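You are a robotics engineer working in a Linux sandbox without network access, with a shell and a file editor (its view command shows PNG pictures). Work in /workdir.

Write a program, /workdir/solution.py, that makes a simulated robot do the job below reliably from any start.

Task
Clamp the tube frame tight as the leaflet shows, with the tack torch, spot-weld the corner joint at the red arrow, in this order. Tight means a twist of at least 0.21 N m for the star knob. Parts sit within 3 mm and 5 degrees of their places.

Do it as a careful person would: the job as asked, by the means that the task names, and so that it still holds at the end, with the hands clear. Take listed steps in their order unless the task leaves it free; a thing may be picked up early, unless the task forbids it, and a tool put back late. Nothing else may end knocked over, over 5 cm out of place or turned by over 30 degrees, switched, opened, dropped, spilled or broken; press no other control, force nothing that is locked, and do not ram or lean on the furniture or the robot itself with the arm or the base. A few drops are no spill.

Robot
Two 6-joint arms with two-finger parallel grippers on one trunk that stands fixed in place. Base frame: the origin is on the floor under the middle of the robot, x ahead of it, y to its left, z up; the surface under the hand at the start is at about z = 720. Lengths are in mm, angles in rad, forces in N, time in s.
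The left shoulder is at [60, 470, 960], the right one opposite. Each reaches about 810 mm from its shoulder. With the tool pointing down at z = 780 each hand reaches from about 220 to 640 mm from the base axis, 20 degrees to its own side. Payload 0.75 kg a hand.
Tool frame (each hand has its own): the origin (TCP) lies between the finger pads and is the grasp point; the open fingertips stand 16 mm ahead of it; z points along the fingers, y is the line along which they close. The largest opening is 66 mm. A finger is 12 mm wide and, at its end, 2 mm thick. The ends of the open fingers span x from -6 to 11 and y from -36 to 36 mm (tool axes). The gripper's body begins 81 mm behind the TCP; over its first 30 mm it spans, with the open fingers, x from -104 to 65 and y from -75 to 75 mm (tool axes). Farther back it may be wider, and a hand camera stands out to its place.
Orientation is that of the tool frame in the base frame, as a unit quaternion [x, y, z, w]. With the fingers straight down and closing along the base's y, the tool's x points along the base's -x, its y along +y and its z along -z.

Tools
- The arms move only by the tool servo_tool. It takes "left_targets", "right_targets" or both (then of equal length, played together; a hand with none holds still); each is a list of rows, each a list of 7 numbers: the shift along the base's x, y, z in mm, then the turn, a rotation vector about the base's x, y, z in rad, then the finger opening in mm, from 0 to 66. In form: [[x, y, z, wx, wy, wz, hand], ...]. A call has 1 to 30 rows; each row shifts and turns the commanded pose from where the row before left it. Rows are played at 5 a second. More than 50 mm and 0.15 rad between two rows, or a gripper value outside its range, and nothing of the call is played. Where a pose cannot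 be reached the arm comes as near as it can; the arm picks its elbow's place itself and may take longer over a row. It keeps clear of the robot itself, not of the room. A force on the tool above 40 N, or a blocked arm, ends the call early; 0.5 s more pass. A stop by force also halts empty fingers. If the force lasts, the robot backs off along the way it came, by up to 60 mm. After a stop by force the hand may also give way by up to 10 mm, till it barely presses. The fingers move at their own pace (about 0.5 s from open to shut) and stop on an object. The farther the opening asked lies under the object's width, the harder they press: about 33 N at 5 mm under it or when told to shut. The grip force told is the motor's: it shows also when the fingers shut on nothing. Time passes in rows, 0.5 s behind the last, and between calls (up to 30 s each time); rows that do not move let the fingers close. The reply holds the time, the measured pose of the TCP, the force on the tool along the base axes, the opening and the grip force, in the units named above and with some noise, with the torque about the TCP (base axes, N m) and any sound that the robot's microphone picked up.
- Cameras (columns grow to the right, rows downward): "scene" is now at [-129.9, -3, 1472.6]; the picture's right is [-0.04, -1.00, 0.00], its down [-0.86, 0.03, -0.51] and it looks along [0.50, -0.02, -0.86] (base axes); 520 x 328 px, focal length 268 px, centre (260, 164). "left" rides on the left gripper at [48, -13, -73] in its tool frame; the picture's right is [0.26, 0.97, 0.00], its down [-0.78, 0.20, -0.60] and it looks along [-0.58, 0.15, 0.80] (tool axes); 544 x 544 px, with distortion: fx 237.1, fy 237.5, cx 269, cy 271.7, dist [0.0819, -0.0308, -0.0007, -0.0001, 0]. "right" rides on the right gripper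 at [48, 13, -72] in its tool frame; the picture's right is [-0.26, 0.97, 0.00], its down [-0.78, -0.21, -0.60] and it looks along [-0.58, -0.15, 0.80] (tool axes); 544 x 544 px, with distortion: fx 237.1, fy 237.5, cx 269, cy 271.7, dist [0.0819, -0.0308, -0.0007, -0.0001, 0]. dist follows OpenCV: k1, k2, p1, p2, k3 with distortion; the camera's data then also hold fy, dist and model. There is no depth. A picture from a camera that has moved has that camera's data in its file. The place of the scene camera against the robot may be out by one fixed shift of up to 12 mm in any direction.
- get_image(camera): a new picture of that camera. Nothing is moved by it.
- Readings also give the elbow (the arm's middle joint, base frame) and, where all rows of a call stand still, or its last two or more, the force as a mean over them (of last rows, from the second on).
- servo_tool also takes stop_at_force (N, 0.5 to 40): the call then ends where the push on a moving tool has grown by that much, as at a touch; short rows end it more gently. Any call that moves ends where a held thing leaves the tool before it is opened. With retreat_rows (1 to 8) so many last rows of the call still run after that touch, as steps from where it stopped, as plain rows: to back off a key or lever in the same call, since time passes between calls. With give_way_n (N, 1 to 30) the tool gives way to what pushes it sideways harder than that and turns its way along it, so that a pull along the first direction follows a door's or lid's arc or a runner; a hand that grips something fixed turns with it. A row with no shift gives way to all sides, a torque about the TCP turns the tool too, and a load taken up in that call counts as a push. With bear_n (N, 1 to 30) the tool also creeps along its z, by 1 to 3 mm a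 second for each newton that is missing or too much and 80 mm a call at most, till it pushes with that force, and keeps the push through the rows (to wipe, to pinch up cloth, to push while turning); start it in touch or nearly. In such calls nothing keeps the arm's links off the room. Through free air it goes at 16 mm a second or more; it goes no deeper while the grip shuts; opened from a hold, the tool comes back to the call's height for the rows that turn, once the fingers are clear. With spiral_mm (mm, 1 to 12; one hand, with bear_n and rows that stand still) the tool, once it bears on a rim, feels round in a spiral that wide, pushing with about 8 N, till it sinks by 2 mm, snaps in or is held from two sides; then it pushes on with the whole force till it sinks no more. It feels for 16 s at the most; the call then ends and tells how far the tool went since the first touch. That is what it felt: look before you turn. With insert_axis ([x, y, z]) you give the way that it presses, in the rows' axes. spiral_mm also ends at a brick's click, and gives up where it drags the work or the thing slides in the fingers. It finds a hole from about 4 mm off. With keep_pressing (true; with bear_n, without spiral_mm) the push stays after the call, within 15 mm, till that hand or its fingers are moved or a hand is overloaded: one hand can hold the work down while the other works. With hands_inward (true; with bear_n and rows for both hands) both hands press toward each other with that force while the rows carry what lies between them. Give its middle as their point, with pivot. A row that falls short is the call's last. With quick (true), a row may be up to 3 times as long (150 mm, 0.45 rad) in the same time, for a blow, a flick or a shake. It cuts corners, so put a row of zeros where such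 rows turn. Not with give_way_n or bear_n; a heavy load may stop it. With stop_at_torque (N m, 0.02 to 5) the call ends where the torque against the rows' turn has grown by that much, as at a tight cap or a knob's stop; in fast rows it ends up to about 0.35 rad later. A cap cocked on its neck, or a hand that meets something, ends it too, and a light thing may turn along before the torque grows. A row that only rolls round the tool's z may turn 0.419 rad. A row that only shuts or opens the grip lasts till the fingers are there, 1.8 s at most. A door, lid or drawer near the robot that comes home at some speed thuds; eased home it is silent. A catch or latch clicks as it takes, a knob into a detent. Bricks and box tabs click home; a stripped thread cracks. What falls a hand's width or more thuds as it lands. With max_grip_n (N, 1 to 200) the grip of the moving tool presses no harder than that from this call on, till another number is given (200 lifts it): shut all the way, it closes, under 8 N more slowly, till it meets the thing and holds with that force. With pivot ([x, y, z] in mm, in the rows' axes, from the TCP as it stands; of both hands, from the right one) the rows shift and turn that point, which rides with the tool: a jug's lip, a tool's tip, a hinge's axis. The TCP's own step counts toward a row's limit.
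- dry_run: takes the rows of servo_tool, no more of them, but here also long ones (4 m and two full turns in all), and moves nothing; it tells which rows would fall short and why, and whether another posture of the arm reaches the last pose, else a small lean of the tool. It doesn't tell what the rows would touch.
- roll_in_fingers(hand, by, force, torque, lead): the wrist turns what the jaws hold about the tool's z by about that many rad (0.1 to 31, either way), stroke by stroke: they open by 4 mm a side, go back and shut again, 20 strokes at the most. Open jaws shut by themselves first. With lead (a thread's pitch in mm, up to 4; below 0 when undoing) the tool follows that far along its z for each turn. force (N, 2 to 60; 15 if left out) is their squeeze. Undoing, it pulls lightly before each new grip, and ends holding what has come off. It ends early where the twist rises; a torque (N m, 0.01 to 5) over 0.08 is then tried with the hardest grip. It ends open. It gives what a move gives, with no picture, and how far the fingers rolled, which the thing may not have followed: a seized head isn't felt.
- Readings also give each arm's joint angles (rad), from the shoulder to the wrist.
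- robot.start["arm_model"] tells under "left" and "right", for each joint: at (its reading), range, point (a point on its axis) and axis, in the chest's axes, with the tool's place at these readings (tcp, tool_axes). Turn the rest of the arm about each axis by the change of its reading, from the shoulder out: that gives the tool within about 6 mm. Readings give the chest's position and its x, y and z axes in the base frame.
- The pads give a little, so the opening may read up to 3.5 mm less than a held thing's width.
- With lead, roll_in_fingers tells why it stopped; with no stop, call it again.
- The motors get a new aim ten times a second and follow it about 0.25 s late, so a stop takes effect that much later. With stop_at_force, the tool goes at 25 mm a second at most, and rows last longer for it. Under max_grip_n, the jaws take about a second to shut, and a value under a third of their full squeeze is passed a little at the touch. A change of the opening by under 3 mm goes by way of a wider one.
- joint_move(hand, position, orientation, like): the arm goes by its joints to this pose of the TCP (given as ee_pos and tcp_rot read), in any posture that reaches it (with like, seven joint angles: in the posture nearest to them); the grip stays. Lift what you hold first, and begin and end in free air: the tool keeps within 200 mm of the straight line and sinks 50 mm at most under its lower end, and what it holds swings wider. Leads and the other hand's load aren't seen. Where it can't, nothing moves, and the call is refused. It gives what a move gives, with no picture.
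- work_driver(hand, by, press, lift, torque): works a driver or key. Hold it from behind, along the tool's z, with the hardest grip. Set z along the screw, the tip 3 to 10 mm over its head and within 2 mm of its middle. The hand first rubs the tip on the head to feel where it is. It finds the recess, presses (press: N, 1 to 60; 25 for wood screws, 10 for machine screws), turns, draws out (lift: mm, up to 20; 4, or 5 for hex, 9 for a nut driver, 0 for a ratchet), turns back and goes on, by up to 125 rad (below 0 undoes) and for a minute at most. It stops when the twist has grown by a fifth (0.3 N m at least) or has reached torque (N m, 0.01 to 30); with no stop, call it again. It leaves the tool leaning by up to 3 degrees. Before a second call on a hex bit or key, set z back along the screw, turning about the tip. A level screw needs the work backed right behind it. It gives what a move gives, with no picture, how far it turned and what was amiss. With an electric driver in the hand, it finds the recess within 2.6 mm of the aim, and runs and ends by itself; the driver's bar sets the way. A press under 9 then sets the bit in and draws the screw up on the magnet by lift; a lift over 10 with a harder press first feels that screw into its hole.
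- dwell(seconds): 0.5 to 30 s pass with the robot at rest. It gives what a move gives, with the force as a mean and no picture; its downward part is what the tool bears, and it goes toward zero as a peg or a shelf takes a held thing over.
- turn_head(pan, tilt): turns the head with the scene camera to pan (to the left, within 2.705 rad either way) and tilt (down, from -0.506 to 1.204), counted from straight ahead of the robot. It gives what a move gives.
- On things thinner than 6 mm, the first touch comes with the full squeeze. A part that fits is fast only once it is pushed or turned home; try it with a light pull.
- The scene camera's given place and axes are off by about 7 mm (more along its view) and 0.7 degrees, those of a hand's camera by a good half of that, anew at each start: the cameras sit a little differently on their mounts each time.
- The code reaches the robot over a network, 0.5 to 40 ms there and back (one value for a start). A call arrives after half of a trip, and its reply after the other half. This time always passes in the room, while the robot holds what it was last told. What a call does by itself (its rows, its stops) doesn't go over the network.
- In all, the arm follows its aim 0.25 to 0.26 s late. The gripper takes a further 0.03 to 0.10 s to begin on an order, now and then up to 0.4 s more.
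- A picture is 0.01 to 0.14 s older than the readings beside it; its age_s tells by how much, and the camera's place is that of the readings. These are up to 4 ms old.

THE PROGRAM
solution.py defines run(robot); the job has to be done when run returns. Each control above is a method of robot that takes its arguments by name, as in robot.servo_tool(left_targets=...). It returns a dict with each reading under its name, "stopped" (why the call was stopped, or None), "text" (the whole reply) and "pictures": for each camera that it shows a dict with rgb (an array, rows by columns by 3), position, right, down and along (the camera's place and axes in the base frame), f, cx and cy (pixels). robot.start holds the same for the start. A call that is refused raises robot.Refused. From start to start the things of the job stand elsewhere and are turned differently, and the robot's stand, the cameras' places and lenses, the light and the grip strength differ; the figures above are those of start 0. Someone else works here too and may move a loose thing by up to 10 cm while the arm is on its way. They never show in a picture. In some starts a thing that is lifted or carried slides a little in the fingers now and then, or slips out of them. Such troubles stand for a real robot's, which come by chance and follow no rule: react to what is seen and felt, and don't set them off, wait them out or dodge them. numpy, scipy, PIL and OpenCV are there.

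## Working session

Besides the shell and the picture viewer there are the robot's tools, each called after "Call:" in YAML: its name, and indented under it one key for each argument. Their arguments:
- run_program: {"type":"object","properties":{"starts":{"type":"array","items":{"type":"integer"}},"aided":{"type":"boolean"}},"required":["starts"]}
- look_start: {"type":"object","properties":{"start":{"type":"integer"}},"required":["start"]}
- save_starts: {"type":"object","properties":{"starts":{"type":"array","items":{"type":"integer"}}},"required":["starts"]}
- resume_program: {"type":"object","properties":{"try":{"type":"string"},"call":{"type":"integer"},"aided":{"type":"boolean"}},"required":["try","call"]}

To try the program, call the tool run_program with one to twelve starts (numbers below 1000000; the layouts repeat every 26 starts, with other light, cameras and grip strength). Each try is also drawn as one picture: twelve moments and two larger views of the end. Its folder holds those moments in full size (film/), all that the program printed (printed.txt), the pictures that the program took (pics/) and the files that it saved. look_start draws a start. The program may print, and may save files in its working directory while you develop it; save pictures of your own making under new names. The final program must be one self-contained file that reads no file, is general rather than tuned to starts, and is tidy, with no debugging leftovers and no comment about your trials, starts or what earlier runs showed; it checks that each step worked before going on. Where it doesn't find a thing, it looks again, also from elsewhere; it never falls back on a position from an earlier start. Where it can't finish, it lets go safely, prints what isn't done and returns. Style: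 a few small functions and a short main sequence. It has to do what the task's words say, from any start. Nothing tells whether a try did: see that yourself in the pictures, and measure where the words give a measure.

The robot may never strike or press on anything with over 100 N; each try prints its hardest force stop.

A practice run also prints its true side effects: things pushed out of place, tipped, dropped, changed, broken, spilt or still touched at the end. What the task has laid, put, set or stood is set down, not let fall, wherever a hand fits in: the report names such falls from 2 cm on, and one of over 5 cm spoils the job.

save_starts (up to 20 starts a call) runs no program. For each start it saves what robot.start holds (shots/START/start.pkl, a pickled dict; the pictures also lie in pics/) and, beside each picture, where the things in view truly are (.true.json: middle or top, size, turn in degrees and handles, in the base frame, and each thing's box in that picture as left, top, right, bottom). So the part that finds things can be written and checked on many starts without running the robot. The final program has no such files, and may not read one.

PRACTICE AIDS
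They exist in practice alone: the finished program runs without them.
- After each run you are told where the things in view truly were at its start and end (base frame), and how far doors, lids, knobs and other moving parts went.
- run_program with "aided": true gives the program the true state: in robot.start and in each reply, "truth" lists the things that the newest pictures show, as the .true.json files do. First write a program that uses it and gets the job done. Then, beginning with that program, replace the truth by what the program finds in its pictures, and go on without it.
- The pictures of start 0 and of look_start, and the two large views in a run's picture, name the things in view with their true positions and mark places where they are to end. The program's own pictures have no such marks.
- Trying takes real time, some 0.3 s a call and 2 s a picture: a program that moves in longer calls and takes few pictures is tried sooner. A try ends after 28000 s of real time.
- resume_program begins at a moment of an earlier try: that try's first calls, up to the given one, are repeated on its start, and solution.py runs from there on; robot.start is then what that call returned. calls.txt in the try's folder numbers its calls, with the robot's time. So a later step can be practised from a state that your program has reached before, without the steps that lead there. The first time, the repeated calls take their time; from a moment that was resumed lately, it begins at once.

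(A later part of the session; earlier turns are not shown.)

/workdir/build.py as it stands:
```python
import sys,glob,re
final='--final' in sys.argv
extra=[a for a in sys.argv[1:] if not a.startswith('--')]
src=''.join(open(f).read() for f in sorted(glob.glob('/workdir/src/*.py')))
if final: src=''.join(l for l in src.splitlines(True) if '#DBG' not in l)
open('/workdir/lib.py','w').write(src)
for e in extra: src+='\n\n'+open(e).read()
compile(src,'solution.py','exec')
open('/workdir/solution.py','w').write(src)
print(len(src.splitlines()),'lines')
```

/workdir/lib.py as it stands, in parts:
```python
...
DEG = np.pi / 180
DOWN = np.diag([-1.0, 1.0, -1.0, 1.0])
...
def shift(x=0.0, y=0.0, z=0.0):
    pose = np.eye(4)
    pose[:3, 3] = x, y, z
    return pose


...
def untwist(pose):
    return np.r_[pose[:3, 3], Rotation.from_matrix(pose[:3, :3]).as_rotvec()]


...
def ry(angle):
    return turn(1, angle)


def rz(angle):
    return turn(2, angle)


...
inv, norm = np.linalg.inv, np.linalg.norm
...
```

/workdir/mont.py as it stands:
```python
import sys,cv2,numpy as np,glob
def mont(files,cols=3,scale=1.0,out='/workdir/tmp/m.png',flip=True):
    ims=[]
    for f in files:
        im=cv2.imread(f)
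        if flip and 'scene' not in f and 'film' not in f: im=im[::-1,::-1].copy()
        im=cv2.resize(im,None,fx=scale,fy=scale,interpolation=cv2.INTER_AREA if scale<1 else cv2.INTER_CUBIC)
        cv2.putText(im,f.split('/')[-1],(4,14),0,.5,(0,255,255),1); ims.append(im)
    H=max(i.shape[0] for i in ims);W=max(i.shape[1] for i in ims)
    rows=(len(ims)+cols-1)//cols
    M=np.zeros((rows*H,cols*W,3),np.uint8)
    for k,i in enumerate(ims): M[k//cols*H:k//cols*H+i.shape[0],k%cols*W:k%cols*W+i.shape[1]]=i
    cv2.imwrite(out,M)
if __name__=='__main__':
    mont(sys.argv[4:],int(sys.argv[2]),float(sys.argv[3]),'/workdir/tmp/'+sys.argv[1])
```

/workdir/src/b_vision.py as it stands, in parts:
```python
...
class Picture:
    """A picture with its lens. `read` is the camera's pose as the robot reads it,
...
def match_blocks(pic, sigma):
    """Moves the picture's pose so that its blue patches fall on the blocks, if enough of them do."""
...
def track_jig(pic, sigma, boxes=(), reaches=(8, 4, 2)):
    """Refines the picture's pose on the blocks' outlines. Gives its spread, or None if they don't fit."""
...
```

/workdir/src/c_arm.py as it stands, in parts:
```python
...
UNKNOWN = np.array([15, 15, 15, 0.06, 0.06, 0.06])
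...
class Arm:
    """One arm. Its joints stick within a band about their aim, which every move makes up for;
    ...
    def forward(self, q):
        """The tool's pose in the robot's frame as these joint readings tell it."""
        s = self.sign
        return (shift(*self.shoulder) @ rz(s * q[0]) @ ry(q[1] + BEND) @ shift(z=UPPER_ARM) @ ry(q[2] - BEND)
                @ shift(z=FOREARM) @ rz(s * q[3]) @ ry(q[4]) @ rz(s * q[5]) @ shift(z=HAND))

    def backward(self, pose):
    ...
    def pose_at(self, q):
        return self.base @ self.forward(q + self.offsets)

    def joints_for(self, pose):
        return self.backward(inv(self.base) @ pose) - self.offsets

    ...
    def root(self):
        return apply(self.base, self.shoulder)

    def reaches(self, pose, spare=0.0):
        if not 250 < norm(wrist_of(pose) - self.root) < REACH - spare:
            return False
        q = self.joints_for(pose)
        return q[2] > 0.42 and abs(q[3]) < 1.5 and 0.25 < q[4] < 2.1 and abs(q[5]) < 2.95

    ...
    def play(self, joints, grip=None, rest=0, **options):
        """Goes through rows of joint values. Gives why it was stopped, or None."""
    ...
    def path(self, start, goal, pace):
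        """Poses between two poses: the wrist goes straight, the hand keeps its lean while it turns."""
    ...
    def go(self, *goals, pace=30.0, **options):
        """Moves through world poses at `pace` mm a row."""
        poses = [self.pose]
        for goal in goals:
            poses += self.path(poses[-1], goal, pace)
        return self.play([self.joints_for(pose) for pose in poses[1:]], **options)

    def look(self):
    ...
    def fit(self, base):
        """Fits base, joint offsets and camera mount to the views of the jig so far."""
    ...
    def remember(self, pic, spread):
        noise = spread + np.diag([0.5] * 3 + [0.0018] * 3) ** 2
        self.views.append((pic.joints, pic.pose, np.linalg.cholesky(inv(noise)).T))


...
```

View /workdir/tmp/a.png

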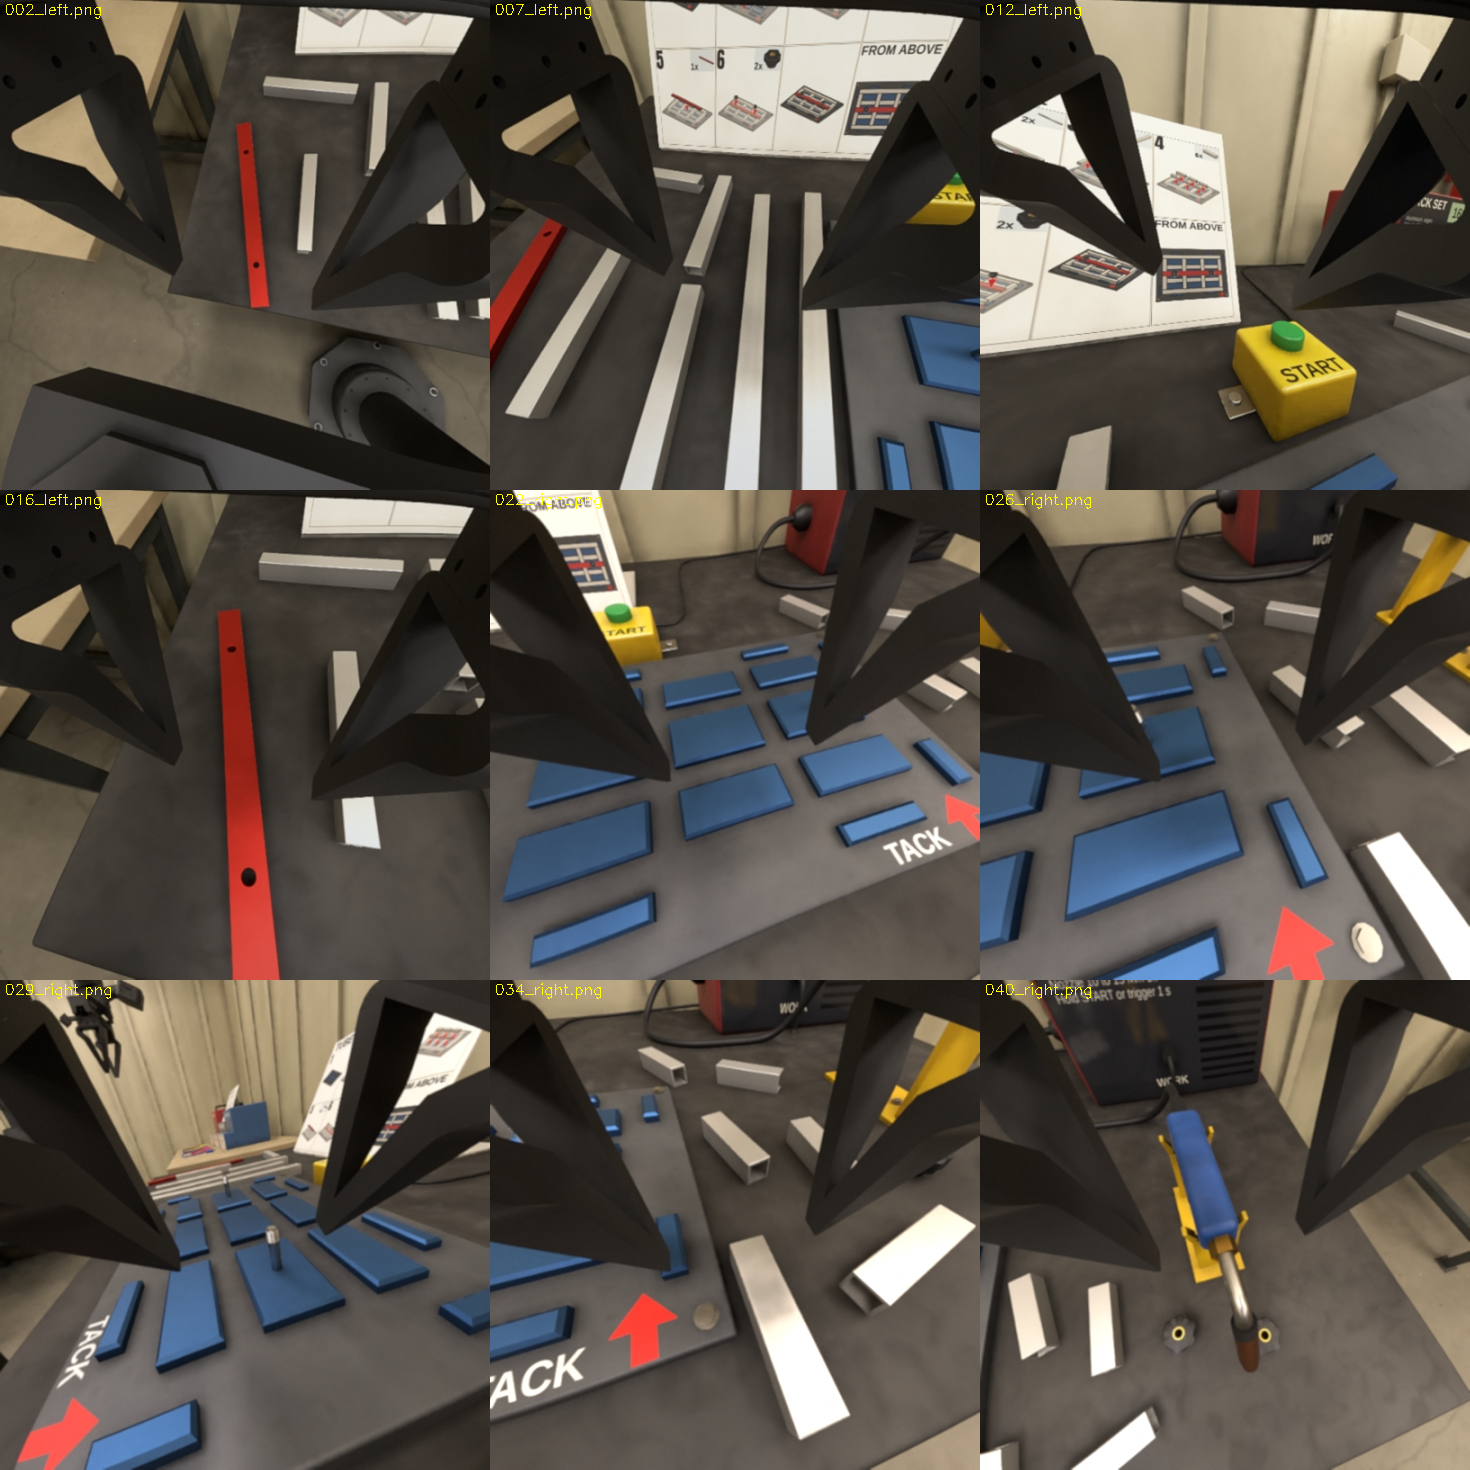

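```bash
cd /workdir && mkdir -p exp && cat > dbg.py <<'EOF'
import pickle, time
class Logged:
    """dev wrapper: logs calls and replies without pixels"""
    def __init__(s, robot):
        s._r=robot; s.log=[]; s.start=robot.start; s.Refused=robot.Refused; s.n=0; s.extra=[]
    def __getattr__(s,name):
        f=getattr(s._r,name)
        def call(**kw):
            rep=f(**kw); s.n+=1
            s.log.append((s.n,name,kw,{k:v for k,v in rep.items() if k!='pictures'}))
            return rep
        return call
    def note(s,**kw): s.extra.append((s.n,kw))
    def dump(s): pickle.dump((s.log,s.extra),open('log.pkl','wb'))
EOF
cat > exp/e1.py <<'EOF'
import sys; sys.path.insert(0,'/workdir')
from dbg import Logged
np.set_printoptions(precision=2,suppress=True,linewidth=200)
def sync(arm, pose):
    q=arm.joints_for(pose); aim=arm.forward(q+arm.sag)
    arm.note(arm.robot.joint_move(hand=arm.side,position=aim[:3,3].tolist(),orientation=Rotation.from_matrix(aim[:3,:3]).as_quat().tolist()))
    arm.aim,arm.way=aim,np.zeros(6)
    print(arm.side,'joint_move',(arm.q-q)*1000,(arm.reply[arm.side+'_ee_pos']-aim[:3,3]),arm.reply['t'],arm.reply['text'][:200].replace('\n',' | '))
def view(arm,ahead,side,z,yaw,tilt):
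    h=np.arctan2(-arm.root[1],-arm.root[0])
    while True:
        pose=rz(h)@shift(ahead,side,z)@ry(-tilt*DEG)@rz(yaw*DEG)@DOWN
        if arm.reaches(pose,15): return pose
        ahead-=5
def run(robot):
    robot=Logged(robot)
    try:
        pic=Picture(robot.start['pictures']['scene']); pic.pose=shift(z=-732)@pic.read
        sg=np.array([10,10,10,.012,.012,.012])
        match_blocks(pic,sg); track_jig(pic,sg,reaches=(3,2,1.5))
        base=pic.pose@inv(pic.read)
        arms=[Arm(robot,s) for s in ('left','right')]
        for a in arms:
            a.base=base
            park=shift(*(a.root+[330,a.sign*20,-40]))@DOWN
            a.park=park
            sync(a,park)
        robot.get_image(camera='scene')
        for a in arms:
            for k,v in enumerate([(-170,0,200,0,0),(-110,70,110,-25,-10),(-110,-70,110,25,-10),(-60,0,80,0,20),(-40,-50,90,70,15),(0,0,120,130,25),(20,0,90,160,25),(-40,50,90,-70,15),(0,0,120,-130,25),(-130,0,70,0,0)]):
                pose=view(a,*v); st=a.go(pose,pace=40,rest=1)
                e=(a.q-a.joints_for(pose))*1000
                p=a.look(); p0=p.pose
                ok=match_blocks(p,UNKNOWN) if len(a.views)<3 else True
                sp=track_jig(p,UNKNOWN) if ok else None
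                if sp is not None:
                    a.remember(p,sp); res=a.fit(base)
                print(a.side[0],k,st,round(a.reply['t'],1),'qerr',e,'way',a.way,'pred',untwist(p.pose@inv(p0))[3:]/DEG,p.pose[:3,3]-p0[:3,3],getattr(p,'info',None),sp is not None)
            print('res',res,'\n',a.params*([1]*3+[1000]*9+[1]*3+[1000]*3))
            # fine moves with vision
            pose=view(a,-100,0,60,0,0); a.go(shift(z=20)@pose,pose,rest=1)
            rng=np.random.default_rng(0)
            def seen():
                p=a.look(); track_jig(p,UNKNOWN,reaches=(4,2)); return p.pose@inv(a.mount)
            cur=seen()
            for d in [(0,0,0),(0,0,-3),(0,0,-3),(2,0,0),(2,0,0),(-2,0,0),(0,2,0),(0,-2,0),(1,0,-2),(-1,0,-2),(0,1,-2),(0,-1,-2),(0,0,-10),(0,0,10),(0,0,2),(0,0,-2),(.5,0,-1),(0,.5,-1),(-.5,0,-1),(0,-.5,-1)]:
                q0=a.q.copy(); tq=getattr(a,'tq',None)
                if tq is None: tq=a.joints_for(pose)
                goal=shift(*d)@a.pose_at(tq); nq=a.joints_for(goal)
                a.q=tq; a.play([nq],rest=1); a.tq=nq
                new=seen(); print(' fine',d,'got',new[:3,3]-cur[:3,3],'rot',untwist(new@inv(cur))[3:]*1000,'qerr',(a.q-nq)*1000,a.way); cur=new
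            for w in (3,10):
                a.note(robot.dwell(seconds=w)); new=seen(); print(' dwell',w,new[:3,3]-cur[:3,3]); cur=new
            a.go(shift(z=100)@a.pose,a.park)
        # envelope
        L,R=arms
        L.go(shift(-120,60,150)@DOWN)
        for yaw in (0,90,180):
            L.go(shift(-120,80,130)@rz((yaw-45)*DEG+45*DEG*(yaw==0))@DOWN if yaw!=180 else shift(-120,80,130)@rz(-90*DEG)@DOWN,rest=2)
            R.go(shift(-120,-140,170)@rz(90*DEG)@ry(-45*DEG)@DOWN,rest=2)
            p=R.look(); robot.note(kind='env',cam=p.pose,L=L.pose)
    finally:
        robot.dump()
EOF
python3 build.py exp/e1.py
```

```text
530 lines
```

Call:
run_program:
  starts: [0]

```text
start 0: the program ran to its end; ended at 179 s after 149 calls; force stops 0; side effects: none; picture: runs/007_start0/film.png
truly, at the start (base frame, mm): long tube middle [479.0, 152.0, 730.0], turned 0.0 degrees; long tube middle [469.0, 204.0, 730.0], turned 4.0 degrees; cross tube middle [406.0, 263.0, 730.0], turned 4.0 degrees; cross tube middle [585.0, 275.0, 730.0], turned 0.0 degrees; cross tube middle [447.0, 366.0, 730.0], turned 3.0 degrees; cross tube middle [662.0, 390.0, 730.0], turned 83.0 degrees; short tube middle [334.0, -269.0, 730.0], turned 1.0 degrees; short tube middle [342.0, -353.0, 730.0], turned 107.0 degrees; short tube middle [473.0, -289.0, 730.0], turned 14.0 degrees; short tube middle [440.0, -355.0, 730.0], turned 2.0 degrees; short tube middle [663.0, -250.0, 730.0], turned 25.0 degrees; short tube middle [603.0, -348.0, 730.0], turned -128.0 degrees; clamp bar middle [435.0, 453.0, 725.0], turned 15.0 degrees; star knob middle [410.0, -424.0, 730.0], turned -166.0 degrees; star knob middle [384.0, -504.0, 730.0], turned 120.0 degrees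; tack torch middle [497.0, -480.0, 800.0], turned 180.0 degrees
truly, at the end (base frame, mm): long tube middle [479.0, 152.0, 730.0], turned 0.0 degrees; long tube middle [469.0, 204.0, 730.0], turned 4.0 degrees; cross tube middle [406.0, 263.0, 730.0], turned 4.0 degrees; cross tube middle [585.0, 275.0, 730.0], turned 0.0 degrees; cross tube middle [447.0, 366.0, 730.0], turned 3.0 degrees; cross tube middle [662.0, 390.0, 730.0], turned 83.0 degrees; short tube middle [334.0, -269.0, 730.0], turned 1.0 degrees; short tube middle [342.0, -353.0, 730.0], turned 107.0 degrees; short tube middle [473.0, -289.0, 730.0], turned 14.0 degrees; short tube middle [440.0, -355.0, 730.0], turned 2.0 degrees; short tube middle [663.0, -250.0, 730.0], turned 25.0 degrees; short tube middle [603.0, -348.0, 730.0], turned -128.0 degrees; clamp bar middle [435.0, 453.0, 725.0], turned 15.0 degrees; star knob middle [410.0, -424.0, 730.0], turned -166.0 degrees; star knob middle [384.0, -504.0, 730.0], turned 120.0 degrees; tack torch middle [497.0, -480.0, 800.0], turned 180.0 degrees
2] [ 1.  1.  1.  1. -1. -1.]
 fine (0, 0, -3) got [-0.3  -0.22 -3.44] rot [-1.67  2.07  0.02] qerr [-2.1  -6.03 11.76  0.75 -5.38 -3.1 ] [ 1.  1.  1.  1. -1. -1.]
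 fine (2, 0, 0) got [3.52 1.23 0.57] rot [-0.04  0.33  3.39] qerr [-2.86 -1.9   0.1   1.53  4.05 -8.72] [-1.  1. -1.  1.  1. -1.]
 fine (2, 0, 0) got [1.44 0.46 0.57] rot [-0.02 -0.19 -3.99] qerr [-0.81 -2.49 -0.77  1.49  5.5  -3.99] [-1.  1. -1.  1.  1. -1.]
 fine (-2, 0, 0) got [-0.84  0.59 -0.21] rot [ 0.25 -1.78 -0.63] qerr [-1.38  0.19 -4.8   0.67  4.96 -2.27] [ 1. -1.  1.  1. -1.  1.]
 fine (0, 2, 0) got [-1.15  1.79  0.3 ] rot [ 0.69  0.98 -0.58] qerr [-0.07 -3.47  0.71  0.7   3.1  -0.98] [ 1.  1. -1.  1.  1.  1.]
 fine (0, -2, 0) got [-0.63 -2.48 -0.44] rot [-0.15 -1.67  2.75] qerr [ 0.56 -5.73  6.69 -0.19 -2.47 -2.5 ] [-1. -1.  1.  1. -1. -1.]
 fine (1, 0, -2) got [ 0.73 -0.18 -1.08] rot [ 1.91 -1.78  0.99] qerr [ 0.25 -8.48  8.8  -0.2  -1.82 -2.81] [-1.  1. -1.  1. -1. -1.]
 fine (-1, 0, -2) got [-0.84  0.31 -2.2 ] rot [ 1.33  4.81 -7.94] qerr [-0.24 -6.13  5.45  3.01  0.29  1.93] [ 1.  1.  1.  1. -1.  1.]
 fine (0, 1, -2) got [ 1.06  1.52 -1.38] rot [ 0.89 -6.75 -1.41] qerr [ 0.38 -8.05  5.12  0.33 -3.05  5.92] [ 1.  1. -1.  1. -1.  1.]
 fine (0, -1, -2) got [-1.03 -1.74 -4.77] rot [-5.3  7.8  2.3] qerr [-0.51 -1.38  3.55  1.67  0.03  2.38] [-1.  1.  1.  1. -1. -1.]
 fine (0, 0, -10) got [-0.3  -0.41 -8.63] rot [ 0.53  0.07 -0.04] qerr [-0.21 -5.18  6.52  1.76  0.86  2.52] [-1.  1.  1.  1. -1. -1.]
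 fine (0, 0, 10) got [ 0.97  0.24 10.01] rot [ 4.09 -1.85  1.25] qerr [-3.09 -5.38  5.65  5.34 -1.35 -4.99] [-1. -1. -1.  1.  1. -1.]
 fine (0, 0, 2) got [ 0.1  -0.15  2.16] rot [-2.67  1.11  0.25] qerr [-2.32 -4.14  2.81  3.9   2.83 -3.32] [-1. -1. -1.  1.  1. -1.]
 fine (0, 0, -2) got [ 0.19 -0.08 -1.11] rot [ 3.31 -2.98 -0.21] qerr [-3.53 -7.6   6.29  4.45 -1.63 -4.89] [-1.  1.  1.  1. -1. -1.]
 fine (0.5, 0, -1) got [ 2.5   2.16 -0.58] rot [ 3.82 -4.09 -0.34] qerr [-3.08 -4.13 -2.16  4.06 -2.97 -4.22] [-1.  1. -1.  1. -1. -1.]
 fine (0, 0.5, -1) got [-1.33  1.04 -1.04] rot [-1.28  1.25 -0.42] qerr [-0.29 -4.28 -1.45  4.95 -1.69 -1.95] [ 1.  1. -1.  1. -1.  1.]
 fine (-0.5, 0, -1) got [-1.65 -2.19 -3.12] rot [-7.53  5.06 -0.65] qerr [-1.25 -1.59  3.14  1.7   0.66  1.6 ] [ 1.  1.  1.  1. -1.  1.]
 fine (0, -0.5, -1) got [-0.31 -1.44 -1.4 ] rot [-1.82  1.93  1.8 ] qerr [-1.85 -2.09  4.98  2.59  1.2  -2.18] [-1.  1.  1.  1. -1. -1.]
 dwell 3 [-0.03 -0.35 -0.64]
 dwell 10 [-0.09 -0.7  -1.49]
```

```bash
cd /workdir && cut -c1-230 runs/007_start0/printed.txt | head -56; ls runs/007_start0/pics | tail -8
```

```text
left joint_move [ 7.25  1.66 -6.02 -1.76  3.33  3.69] [-0.79 -2.05 -9.05] 1.8 t: 1.8 | left_ee_pos: [391.2, 446.8, 921.9] | left_tcp_rot: [0.004, 1.0, 0.003, 0.002] | left_ft_force: [12.9, -2.9, -0.1] | left_ft_torque: [0.01, 0.25
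right joint_move [ 4.07  3.35 -6.7  -0.42  6.2   2.63] [-1.13  1.22 -9.43] 3.3 t: 3.3 | left_ee_pos: [390.8, 447.8, 921.2] | left_tcp_rot: [0.004, 1.0, 0.003, 0.002] | left_ft_force: [12.0, -1.1, -0.8] | left_ft_torque: [-0.02, 0.
l 0 None 6.2 qerr [ 0.39 -2.37  7.32  4.13  0.37  0.32] way [ 1.  1. -1.  1.  1. -1.] pred [ 4.72 -1.92 -3.06] [11.85 -2.72  4.91] (438, 432, np.float64(0.99), 0.11) True
l 1 None 8.0 qerr [-1.33  0.01  7.07 -0.19 -2.43  0.96] way [-1.  1. -1. -1.  1. -1.] pred [-0.26  0.33  0.05] [ 3.07 -0.95  1.94] (447, 446, np.float64(1.0), 0.11) True
l 2 None 10.7 qerr [-1.69 -3.16  9.5   2.53 -0.86 -2.03] way [ 1.  1. -1.  1.  1.  1.] pred [-0. -0. -0.] [ 2.5  -0.63  0.  ] None False
l 3 None 13.3 qerr [-0.27  2.27 -2.4  -3.7   4.78  1.63] way [-1. -1.  1.  1. -1. -1.] pred [-0.  0.  0.] [0. 0. 0.] None False
l 4 None 16.0 qerr [ 2.19 -1.49  7.96 -2.51  0.08 -2.09] way [ 1.  1. -1. -1.  1.  1.] pred [ -0.   0. -12.] [-506.29 -177.3     0.  ] None False
l 5 None 19.0 qerr [ 1.26  1.77  2.03 -0.2  -3.08  3.94] way [-1.  1. -1. -1. -1.  1.] pred [ 0. -0. -0.] [0. 0. 0.] None False
l 6 None 20.8 qerr [-0.1   1.75 -2.19 -4.56  8.36 -1.46] way [-1.  1. -1. -1. -1.  1.] pred [-0.2   0.25 -0.13] [ 3.48  5.23 -0.06] (426, 426, np.float64(0.98), 0.13) True
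l 7 None 28.2 qerr [-0.14  0.91  9.1   0.5  -5.6  -0.66] way [-1. -1.  1.  1. -1. -1.] pred [-0.03  0.03  0.04] [-0.69  0.43 -0.35] (383, 379, np.float64(0.97), 0.1) True
l 8 None 32.4 qerr [-0.73  8.05 -6.43  2.41 -0.07 -5.66] way [ 1.  1. -1.  1. -1. -1.] pred [-0.05  0.05 -0.01] [ 0.7   0.52 -0.02] (361, 361, np.float64(0.98), 0.12) True
l 9 None 39.1 qerr [ 2.58 -6.11 12.51  0.58 -8.11 -0.55] way [ 1. -1.  1.  1. -1.  1.] pred [ 0.03 -0.02 -0.04] [ 0.17 -0.41 -0.26] (379, 378, np.float64(0.99), 0.09) True
res [1.01 1.06 0.62 0.82 0.91 0.39] 
 [ 15.63  -9.14   2.66   8.45 -12.27  -9.     7.97   1.56  11.13 -58.86  35.8  -26.12  -1.59   2.5   -4.1   -3.31   0.49   1.62]
 fine (0, 0, 0) got [ 0.08 -0.45 -0.06] rot [-1.09  0.01 -1.31] qerr [ 2.58  3.2  11.68  0.27  0.46 -2.51] [ 1.  1.  1.  1. -1. -1.]
 fine (0, 0, -3) got [ 0.28 -0.42 -3.06] rot [ 1.21  1.02 -0.65] qerr [ 2.28  5.78  6.58  1.29  4.81 -3.28] [ 1.  1.  1.  1. -1. -1.]
 fine (0, 0, -3) got [ 1.33 -1.84 -0.83] rot [-8.69 -6.36 -2.05] qerr [ 2.86  1.86  6.06 -0.4  -3.26 -5.22] [ 1.  1.  1.  1. -1. -1.]
 fine (2, 0, 0) got [2.9  1.55 1.93] rot [-0.94  2.53  6.86] qerr [-1.35 -1.8   7.    3.32  2.4  -3.04] [-1.  1. -1.  1.  1. -1.]
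 fine (2, 0, 0) got [ 1.9  -0.63  0.35] rot [-0.33 -0.34  1.73] qerr [-0.94  0.38  1.22  3.19  6.11 -2.02] [-1.  1. -1.  1.  1. -1.]
 fine (-2, 0, 0) got [-3.    0.02 -2.39] rot [-2.83 -2.53 -3.39] qerr [ 1.3  -2.23 13.88  1.62 -7.74 -3.  ] [ 1. -1.  1.  1. -1.  1.]
 fine (0, 2, 0) got [0.22 2.13 0.19] rot [0.17 1.08 0.69] qerr [ 0.51 -2.76 14.19  1.91 -7.4  -2.44] [-1. -1.  1.  1. -1. -1.]
 fine (0, -2, 0) got [ 1.14 -1.75  0.15] rot [-0.87  0.38  0.14] qerr [-1.68 -1.95 13.09  3.68 -7.89 -6.7 ] [ 1.  1. -1.  1.  1.  1.]
 fine (1, 0, -2) got [ 1.7  -1.86 -0.58] rot [-3.32 -3.6  -0.41] qerr [-0.71  1.13  2.84  3.62 -5.19 -5.45] [-1.  1. -1.  1. -1. -1.]
 fine (-1, 0, -2) got [-2.62  2.17 -6.25] rot [5.69 3.02 7.14] qerr [  0.06   1.14  16.41   2.78 -12.02   3.5 ] [ 1.  1.  1.  1. -1.  1.]
 fine (0, 1, -2) got [-0.02  0.72  0.9 ] rot [ 1.98  1.62 -1.86] qerr [-0.91 -0.05  8.8   3.75 -1.22  0.58] [-1. -1.  1.  1. -1. -1.]
 fine (0, -1, -2) got [ 1.06 -1.82  0.23] rot [-7.59 -4.35  0.4 ] qerr [-0.63 -6.27 13.67  3.79 -8.89  0.61] [ 1.  1. -1.  1. -1.  1.]
 fine (0, 0, -10) got [ -0.19   0.11 -10.53] rot [-0.69 -1.07 -0.02] qerr [-0.94 -5.38 13.69  4.35 -9.82  0.75] [ 1.  1.  1.  1. -1.  1.]
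 fine (0, 0, 10) got [-0.65  1.89  6.33] rot [12.53  5.66 -1.36] qerr [-0.61  0.37 14.07 -1.9  -4.31  0.01] [-1. -1. -1.  1.  1.  1.]
 fine (0, 0, 2) got [ 0.64 -0.7   2.31] rot [-1.2  -0.6  -0.03] qerr [-1.16  3.16  6.83 -0.15 -0.71 -0.72] [-1. -1. -1.  1.  1.  1.]
 fine (0, 0, -2) got [ 0.34  1.64 -3.19] rot [-1.68  1.14  5.98] qerr [-3.87  1.1  16.75  2.05 -9.52  3.94] [-1.  1.  1.  1. -1.  1.]
 fine (0.5, 0, -1) got [ 0.87 -1.69  2.36] rot [-5.26 -1.26 -8.86] qerr [-3.5  -2.36 12.13  4.17 -6.4  -7.74] [-1.  1. -1.  1. -1. -1.]
 fine (0, 0.5, -1) got [ 0.31 -0.33 -0.35] rot [-1.95 -1.43 -0.02] qerr [-3.58  0.39  4.59  6.01 -2.52 -5.76] [-1.  1.  1.  1. -1. -1.]
 fine (-0.5, 0, -1) got [-2.24 -0.94 -1.57] rot [ 2.8   1.23 -0.82] qerr [ 0.79  2.24  2.56  4.94  0.06 -3.75] [ 1.  1.  1.  1. -1.  1.]
 fine (0, -0.5, -1) got [ 1.03 -1.83 -0.33] rot [-2.32 -3.45 -0.79] qerr [ 1.53  3.24 -2.59  1.93 -1.29 -1.81] [ 1.  1. -1.  1. -1.  1.]
 dwell 3 [ 0.16 -0.68  0.2 ]
 dwell 10 [-0.05 -0.79 -0.43]
r 0 None 85.2 qerr [ 2.72 -7.42  5.33 -4.56 -0.12  2.51] way [ 1.  1. -1. -1.  1. -1.] pred [ 0.44 -0.3  -2.58] [ 0.77 -1.23 -4.74] (440, 438, np.float64(0.99), 0.08) True
r 1 None 87.1 qerr [-2.21  0.55 -1.65  4.18  0.76 -3.99] way [ 1.  1. -1.  1.  1.  1.] pred [ 0.  0. -0.] [2.48 1.21 0.  ] None False
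r 2 None 89.7 qerr [ 2.12 -4.5  -0.73 -4.06  3.73  5.01] way [-1.  1. -1. -1.  1. -1.] pred [-0.35  0.01 -0.05] [ 0.66 -1.03  1.55] (408, 406, np.float64(0.99), 0.12) True
r 3 None 92.4 qerr [ 0.78 -3.55  2.87  3.65  4.76 -1.53] way [ 1. -1.  1. -1. -1.  1.] pred [-0.  0.  0.] [0. 0. 0.] None False
r 4 None 95.1 qerr [-0.99 -5.1   5.06  1.2   0.73 -3.68] way [-1.  1. -1.  1.  1. -1.] pred [ 0. -0.  0.] [0. 0. 0.] None False
r 5 None 98.9 qerr [-0.44 -0.37 -2.2   0.43  3.78  1.41] way [ 1. -1. -1.  1. -1. -1.] pred [0. 0. 0.] [0. 0. 0.] None False
r 6 None 100.7 qerr [ 1.08 -0.48 -3.35  5.26  7.91 -4.63] way [ 1.  1. -1.  1. -1. -1.] pred [ 0. -0. -0.] [0. 0. 0.] None False
r 7 None 108.0 qerr [-1.46 -2.4   6.41  5.33  0.48 -4.33] way [ 1. -1.  1. -1. -1.  1.] pred [-0.  0.  0.] [0. 0. 0.] None False
r 8 None 111.7 qerr [ 3.56 -2.59  4.3  -4.81  1.19  6.87] way [-1. -1. -1. -1. -1.  1.] pred [0.17 0.39 0.13] [2.42 5.7  1.2 ] (482, 482, np.float64(1.0), 0.12) True
r 9 None 116.2 qerr [-3.02 -4.76 -1.24 -5.61  1.76  3.72] way [-1. -1.  1. -1. -1. -1.] pred [ 0.02  0.04 -0.01] [ 0.05 -1.28  0.42] (366, 366, np.float64(0.99), 0.11) True
res [0.52 0.64 0.39 0.66] 
 [  3.95   1.78  -1.38   1.23   0.33  -1.05 -10.41  -5.16   4.11  -4.1   -8.02  34.     1.15  -6.14  -0.32   3.19   2.84   3.12]
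 fine (0, 0, 0) got [-0.22 -0.12 -0.58] rot [-0.35  0.36 -0.05] qerr [-2.87 -9.16 10.82  2.05 -3.89 -6.37] [ 1.  1.  1.  1. -1. -1.]
 fine (0, 0, -3) got [-0.19 -0.12 -3.92] rot [-1.32  1.4   0.8 ] qerr [-2.88 -7.21 10.74  2.98 -3.91 -5.12] [ 1.  1.  1.  1. -1. -1.]
 fine (0, 0, -3) got [-0.3  -0.22 -3.44] rot [-1.67  2.07  0.02] qerr [-2.1  -6.03 11.76  0.75 -5.38 -3.1 ] [ 1.  1.  1.  1. -1. -1.]
 fine (2, 0, 0) got [3.52 1.23 0.57] rot [-0.04  0.33  3.39] qerr [-2.86 -1.9   0.1   1.53  4.05 -8.72] [-1.  1. -1.  1.  1. -1.]
 fine (2, 0, 0) got [1.44 0.46 0.57] rot [-0.02 -0.19 -3.99] qerr [-0.81 -2.49 -0.77  1.49  5.5  -3.99] [-1.  1. -1.  1.  1. -1.]
 fine (-2, 0, 0) got [-0.84  0.59 -0.21] rot [ 0.25 -1.78 -0.63] qerr [-1.38  0.19 -4.8   0.67  4.96 -2.27] [ 1. -1.  1.  1. -1.  1.]
 fine (0, 2, 0) got [-1.15  1.79  0.3 ] rot [ 0.69  0.98 -0.58] qerr [-0.07 -3.47  0.71  0.7   3.1  -0.98] [ 1.  1. -1.  1.  1.  1.]
 fine (0, -2, 0) got [-0.63 -2.48 -0.44] rot [-0.15 -1.67  2.75] qerr [ 0.56 -5.73  6.69 -0.19 -2.47 -2.5 ] [-1. -1.  1.  1. -1. -1.]
158_right.json
158_right.png
164_right.json
164_right.png
167_right.json
167_right.png
171_right.json
171_right.png
```

```bash
cd /workdir && cat > exp/e2.py <<'EOF'
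import sys; sys.path.insert(0,'/workdir')
from dbg import Logged
np.set_printoptions(precision=1,suppress=True,linewidth=200)
def run(robot):
    robot=Logged(robot)
    try:
        a=Arm(robot,'left')
        aim=shift(420,30,860)@rz(-45*DEG)@DOWN
        a.note(robot.joint_move(hand='left',position=aim[:3,3].tolist(),orientation=Rotation.from_matrix(aim[:3,:3]).as_quat().tolist()))
        a.aim=aim; c=a.backward(aim); c0=c.copy()
        def to(c,rest=0):
            aim=a.forward(c); row=[*(aim[:3, 3] - a.aim[:3, 3]), *untwist(aim @ inv(a.aim))[3:], 66.]; a.aim=aim
            a.note(robot.servo_tool(left_targets=[[float(v) for v in row]]+[[0.]*6+[66.]]*rest))
            print('cmd',(c-c0)*1000,'q',(a.q-c0)*1000,'F',np.array(a.reply['left_ft_force']))
        print('zero rows')
        for i in range(6): to(c)
        for j,step,n in ((4,2,10),(2,3,10),(1,6,10),(0,1.5,8)):
            print('joint',j)
            for sgn,m in ((1,n),(-1,n+n//2)):
                for i in range(m):
                    c=c.copy(); c[j]+=sgn*step/1000; to(c)
    finally:
        robot.dump()
EOF
python3 build.py exp/e2.py; rm -f tmp/a.png;  ls runs/007_start0/pics/*left.png | head -12; python3 mont.py a.png 4 0.7 $(ls runs/007_start0/pics/*left.png | sed -n 2,9p) $(ls runs/007_start0/pics/*right.png | tail -3)
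```

```text
490 lines
runs/007_start0/pics/000_left.png
runs/007_start0/pics/005_left.png
runs/007_start0/pics/007_left.png
runs/007_start0/pics/010_left.png
runs/007_start0/pics/012_left.png
runs/007_start0/pics/015_left.png
runs/007_start0/pics/017_left.png
runs/007_start0/pics/019_left.png
runs/007_start0/pics/023_left.png
runs/007_start0/pics/025_left.png
runs/007_start0/pics/028_left.png
runs/007_start0/pics/030_left.png
```

Call:
run_program:
  starts: [0]

```text
start 0: the program ran to its end; ended at 75 s after 102 calls; force stops 0; side effects: none; picture: runs/008_start0/film.png
truly, at the start (base frame, mm): long tube middle [479.0, 152.0, 730.0], turned 0.0 degrees; long tube middle [469.0, 204.0, 730.0], turned 4.0 degrees; cross tube middle [406.0, 263.0, 730.0], turned 4.0 degrees; cross tube middle [585.0, 275.0, 730.0], turned 0.0 degrees; cross tube middle [447.0, 366.0, 730.0], turned 3.0 degrees; cross tube middle [662.0, 390.0, 730.0], turned 83.0 degrees; short tube middle [334.0, -269.0, 730.0], turned 1.0 degrees; short tube middle [342.0, -353.0, 730.0], turned 107.0 degrees; short tube middle [473.0, -289.0, 730.0], turned 14.0 degrees; short tube middle [440.0, -355.0, 730.0], turned 2.0 degrees; short tube middle [663.0, -250.0, 730.0], turned 25.0 degrees; short tube middle [603.0, -348.0, 730.0], turned -128.0 degrees; clamp bar middle [435.0, 453.0, 725.0], turned 15.0 degrees; star knob middle [410.0, -424.0, 730.0], turned -166.0 degrees; star knob middle [384.0, -504.0, 730.0], turned 120.0 degrees; tack torch middle [497.0, -480.0, 800.0], turned 180.0 degrees
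truly, at the end (base frame, mm): long tube middle [479.0, 152.0, 730.0], turned 0.0 degrees; long tube middle [469.0, 204.0, 730.0], turned 4.0 degrees; cross tube middle [406.0, 263.0, 730.0], turned 4.0 degrees; cross tube middle [585.0, 275.0, 730.0], turned 0.0 degrees; cross tube middle [447.0, 366.0, 730.0], turned 3.0 degrees; cross tube middle [662.0, 390.0, 730.0], turned 83.0 degrees; short tube middle [334.0, -269.0, 730.0], turned 1.0 degrees; short tube middle [342.0, -353.0, 730.0], turned 107.0 degrees; short tube middle [473.0, -289.0, 730.0], turned 14.0 degrees; short tube middle [440.0, -355.0, 730.0], turned 2.0 degrees; short tube middle [663.0, -250.0, 730.0], turned 25.0 degrees; short tube middle [603.0, -348.0, 730.0], turned -128.0 degrees; clamp bar middle [435.0, 453.0, 725.0], turned 15.0 degrees; star knob middle [410.0, -424.0, 730.0], turned -166.0 degrees; star knob middle [384.0, -504.0, 730.0], turned 120.0 degrees; tack torch middle [497.0, -480.0, 800.0], turned 180.0 degrees
8.4   2.   -3.7   1.6] F [-1.5  1.5 -6.1]
cmd [  0.  -6. -15.   0. -10.   0.] q [ -1.4  45.4 -13.8   2.4 -10.2   1.4] F [ 17.3 -21.1  -1.6]
cmd [  0. -12. -15.   0. -10.   0.] q [ -0.8  44.3 -13.2   0.8  -4.3   2.3] F [ 3.7 -5.3 -5.5]
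cmd [  0. -18. -15.   0. -10.   0.] q [ -1.7  36.  -17.2   2.2  -6.3   2. ] F [ 15.7 -18.5  -1.2]
cmd [  0. -24. -15.   0. -10.   0.] q [ -1.4  31.3 -14.2   0.4  -3.7   2.5] F [-3.7  3.9 -6.2]
cmd [  0. -30. -15.   0. -10.   0.] q [ -1.5  22.5 -15.6   1.8  -7.9   1.4] F [ 15.1 -19.4  -1.8]
joint 0
cmd [  1.5 -30.  -15.    0.  -10.    0. ] q [ -1.5  21.6 -14.2   1.8  -8.3   1.5] F [ 11.4 -15.   -2.3]
cmd [  3. -30. -15.   0. -10.   0.] q [ -1.2  21.6 -14.1   2.6 -11.1  -2.1] F [ 17.5 -21.   -1.5]
cmd [  4.5 -30.  -15.    0.  -10.    0. ] q [  0.   20.7 -14.2   2.6 -10.2  -0.9] F [ 17.8 -19.7  -1.4]
cmd [  6. -30. -15.   0. -10.   0.] q [  0.8  19.2 -11.9   2.6 -10.9  -0.1] F [ 18.4 -22.4  -1.3]
cmd [  7.5 -30.  -15.    0.  -10.    0. ] q [  1.6  17.   -8.    2.6 -12.7  -1.9] F [ 17.2 -20.6  -0.6]
cmd [  9. -30. -15.   0. -10.   0.] q [  4.9  16.5  -7.5   1.8 -10.   -0.3] F [ 1.8 -1.1 -4.5]
cmd [ 10.5 -30.  -15.    0.  -10.    0. ] q [ 4.9 15.4 -6.6  1.8 -9.7 -2.2] F [-2.2  3.6 -5.3]
cmd [ 12. -30. -15.   0. -10.   0.] q [ 7.9 15.4 -7.6  1.8 -8.7 -1.8] F [ 4.2 -4.7 -3.1]
cmd [ 10.5 -30.  -15.    0.  -10.    0. ] q [ 8.  15.6 -9.   1.8 -7.5 -1.7] F [-1.8  3.4 -4.4]
cmd [  9. -30. -15.   0. -10.   0.] q [  8.3  14.2 -14.8   1.6  -4.8  -1.3] F [-6.4  8.1 -4.2]
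cmd [  7.5 -30.  -15.    0.  -10.    0. ] q [  8.4  16.5 -20.3  -0.1  -0.7  -2.8] F [ 5.2 -8.2 -2.5]
cmd [  6. -30. -15.   0. -10.   0.] q [  8.3  16.7 -21.3  -0.1   0.1  -3. ] F [ 3.2 -3.3 -3. ]
cmd [  4.5 -30.  -15.    0.  -10.    0. ] q [  7.3  13.  -14.4  -1.1  -4.8  -2. ] F [ 3.  -4.6 -2.6]
cmd [  3. -30. -15.   0. -10.   0.] q [  5.5  14.5 -18.4  -1.1  -2.3  -3.8] F [ 4.1 -4.9 -2.7]
cmd [  1.5 -30.  -15.    0.  -10.    0. ] q [  4.1  11.3 -12.9  -0.3  -7.3  -0.8] F [  8.7 -11.2  -1.6]
cmd [  0. -30. -15.   0. -10.   0.] q [  3.2  13.  -16.4  -0.3  -5.5   0.1] F [ 5.2 -7.4 -2.1]
cmd [ -1.5 -30.  -15.    0.  -10.    0. ] q [  1.1  12.6 -16.   -0.3  -5.5   0.6] F [ 3.2 -3.6 -1.7]
cmd [ -3. -30. -15.   0. -10.   0.] q [  0.5  10.5 -12.8  -1.2  -8.5   0.2] F [ 1.8 -2.8 -2.1]
cmd [ -4.5 -30.  -15.    0.  -10.    0. ] q [ -1.8  12.2 -16.   -1.2  -6.9  -0.2] F [ 11.5 -15.4   0.1]
cmd [ -6. -30. -15.   0. -10.   0.] q [ -4.4  11.2 -14.7   0.6  -8.2  -0.5] F [ 11.9 -14.7   0.2]
```

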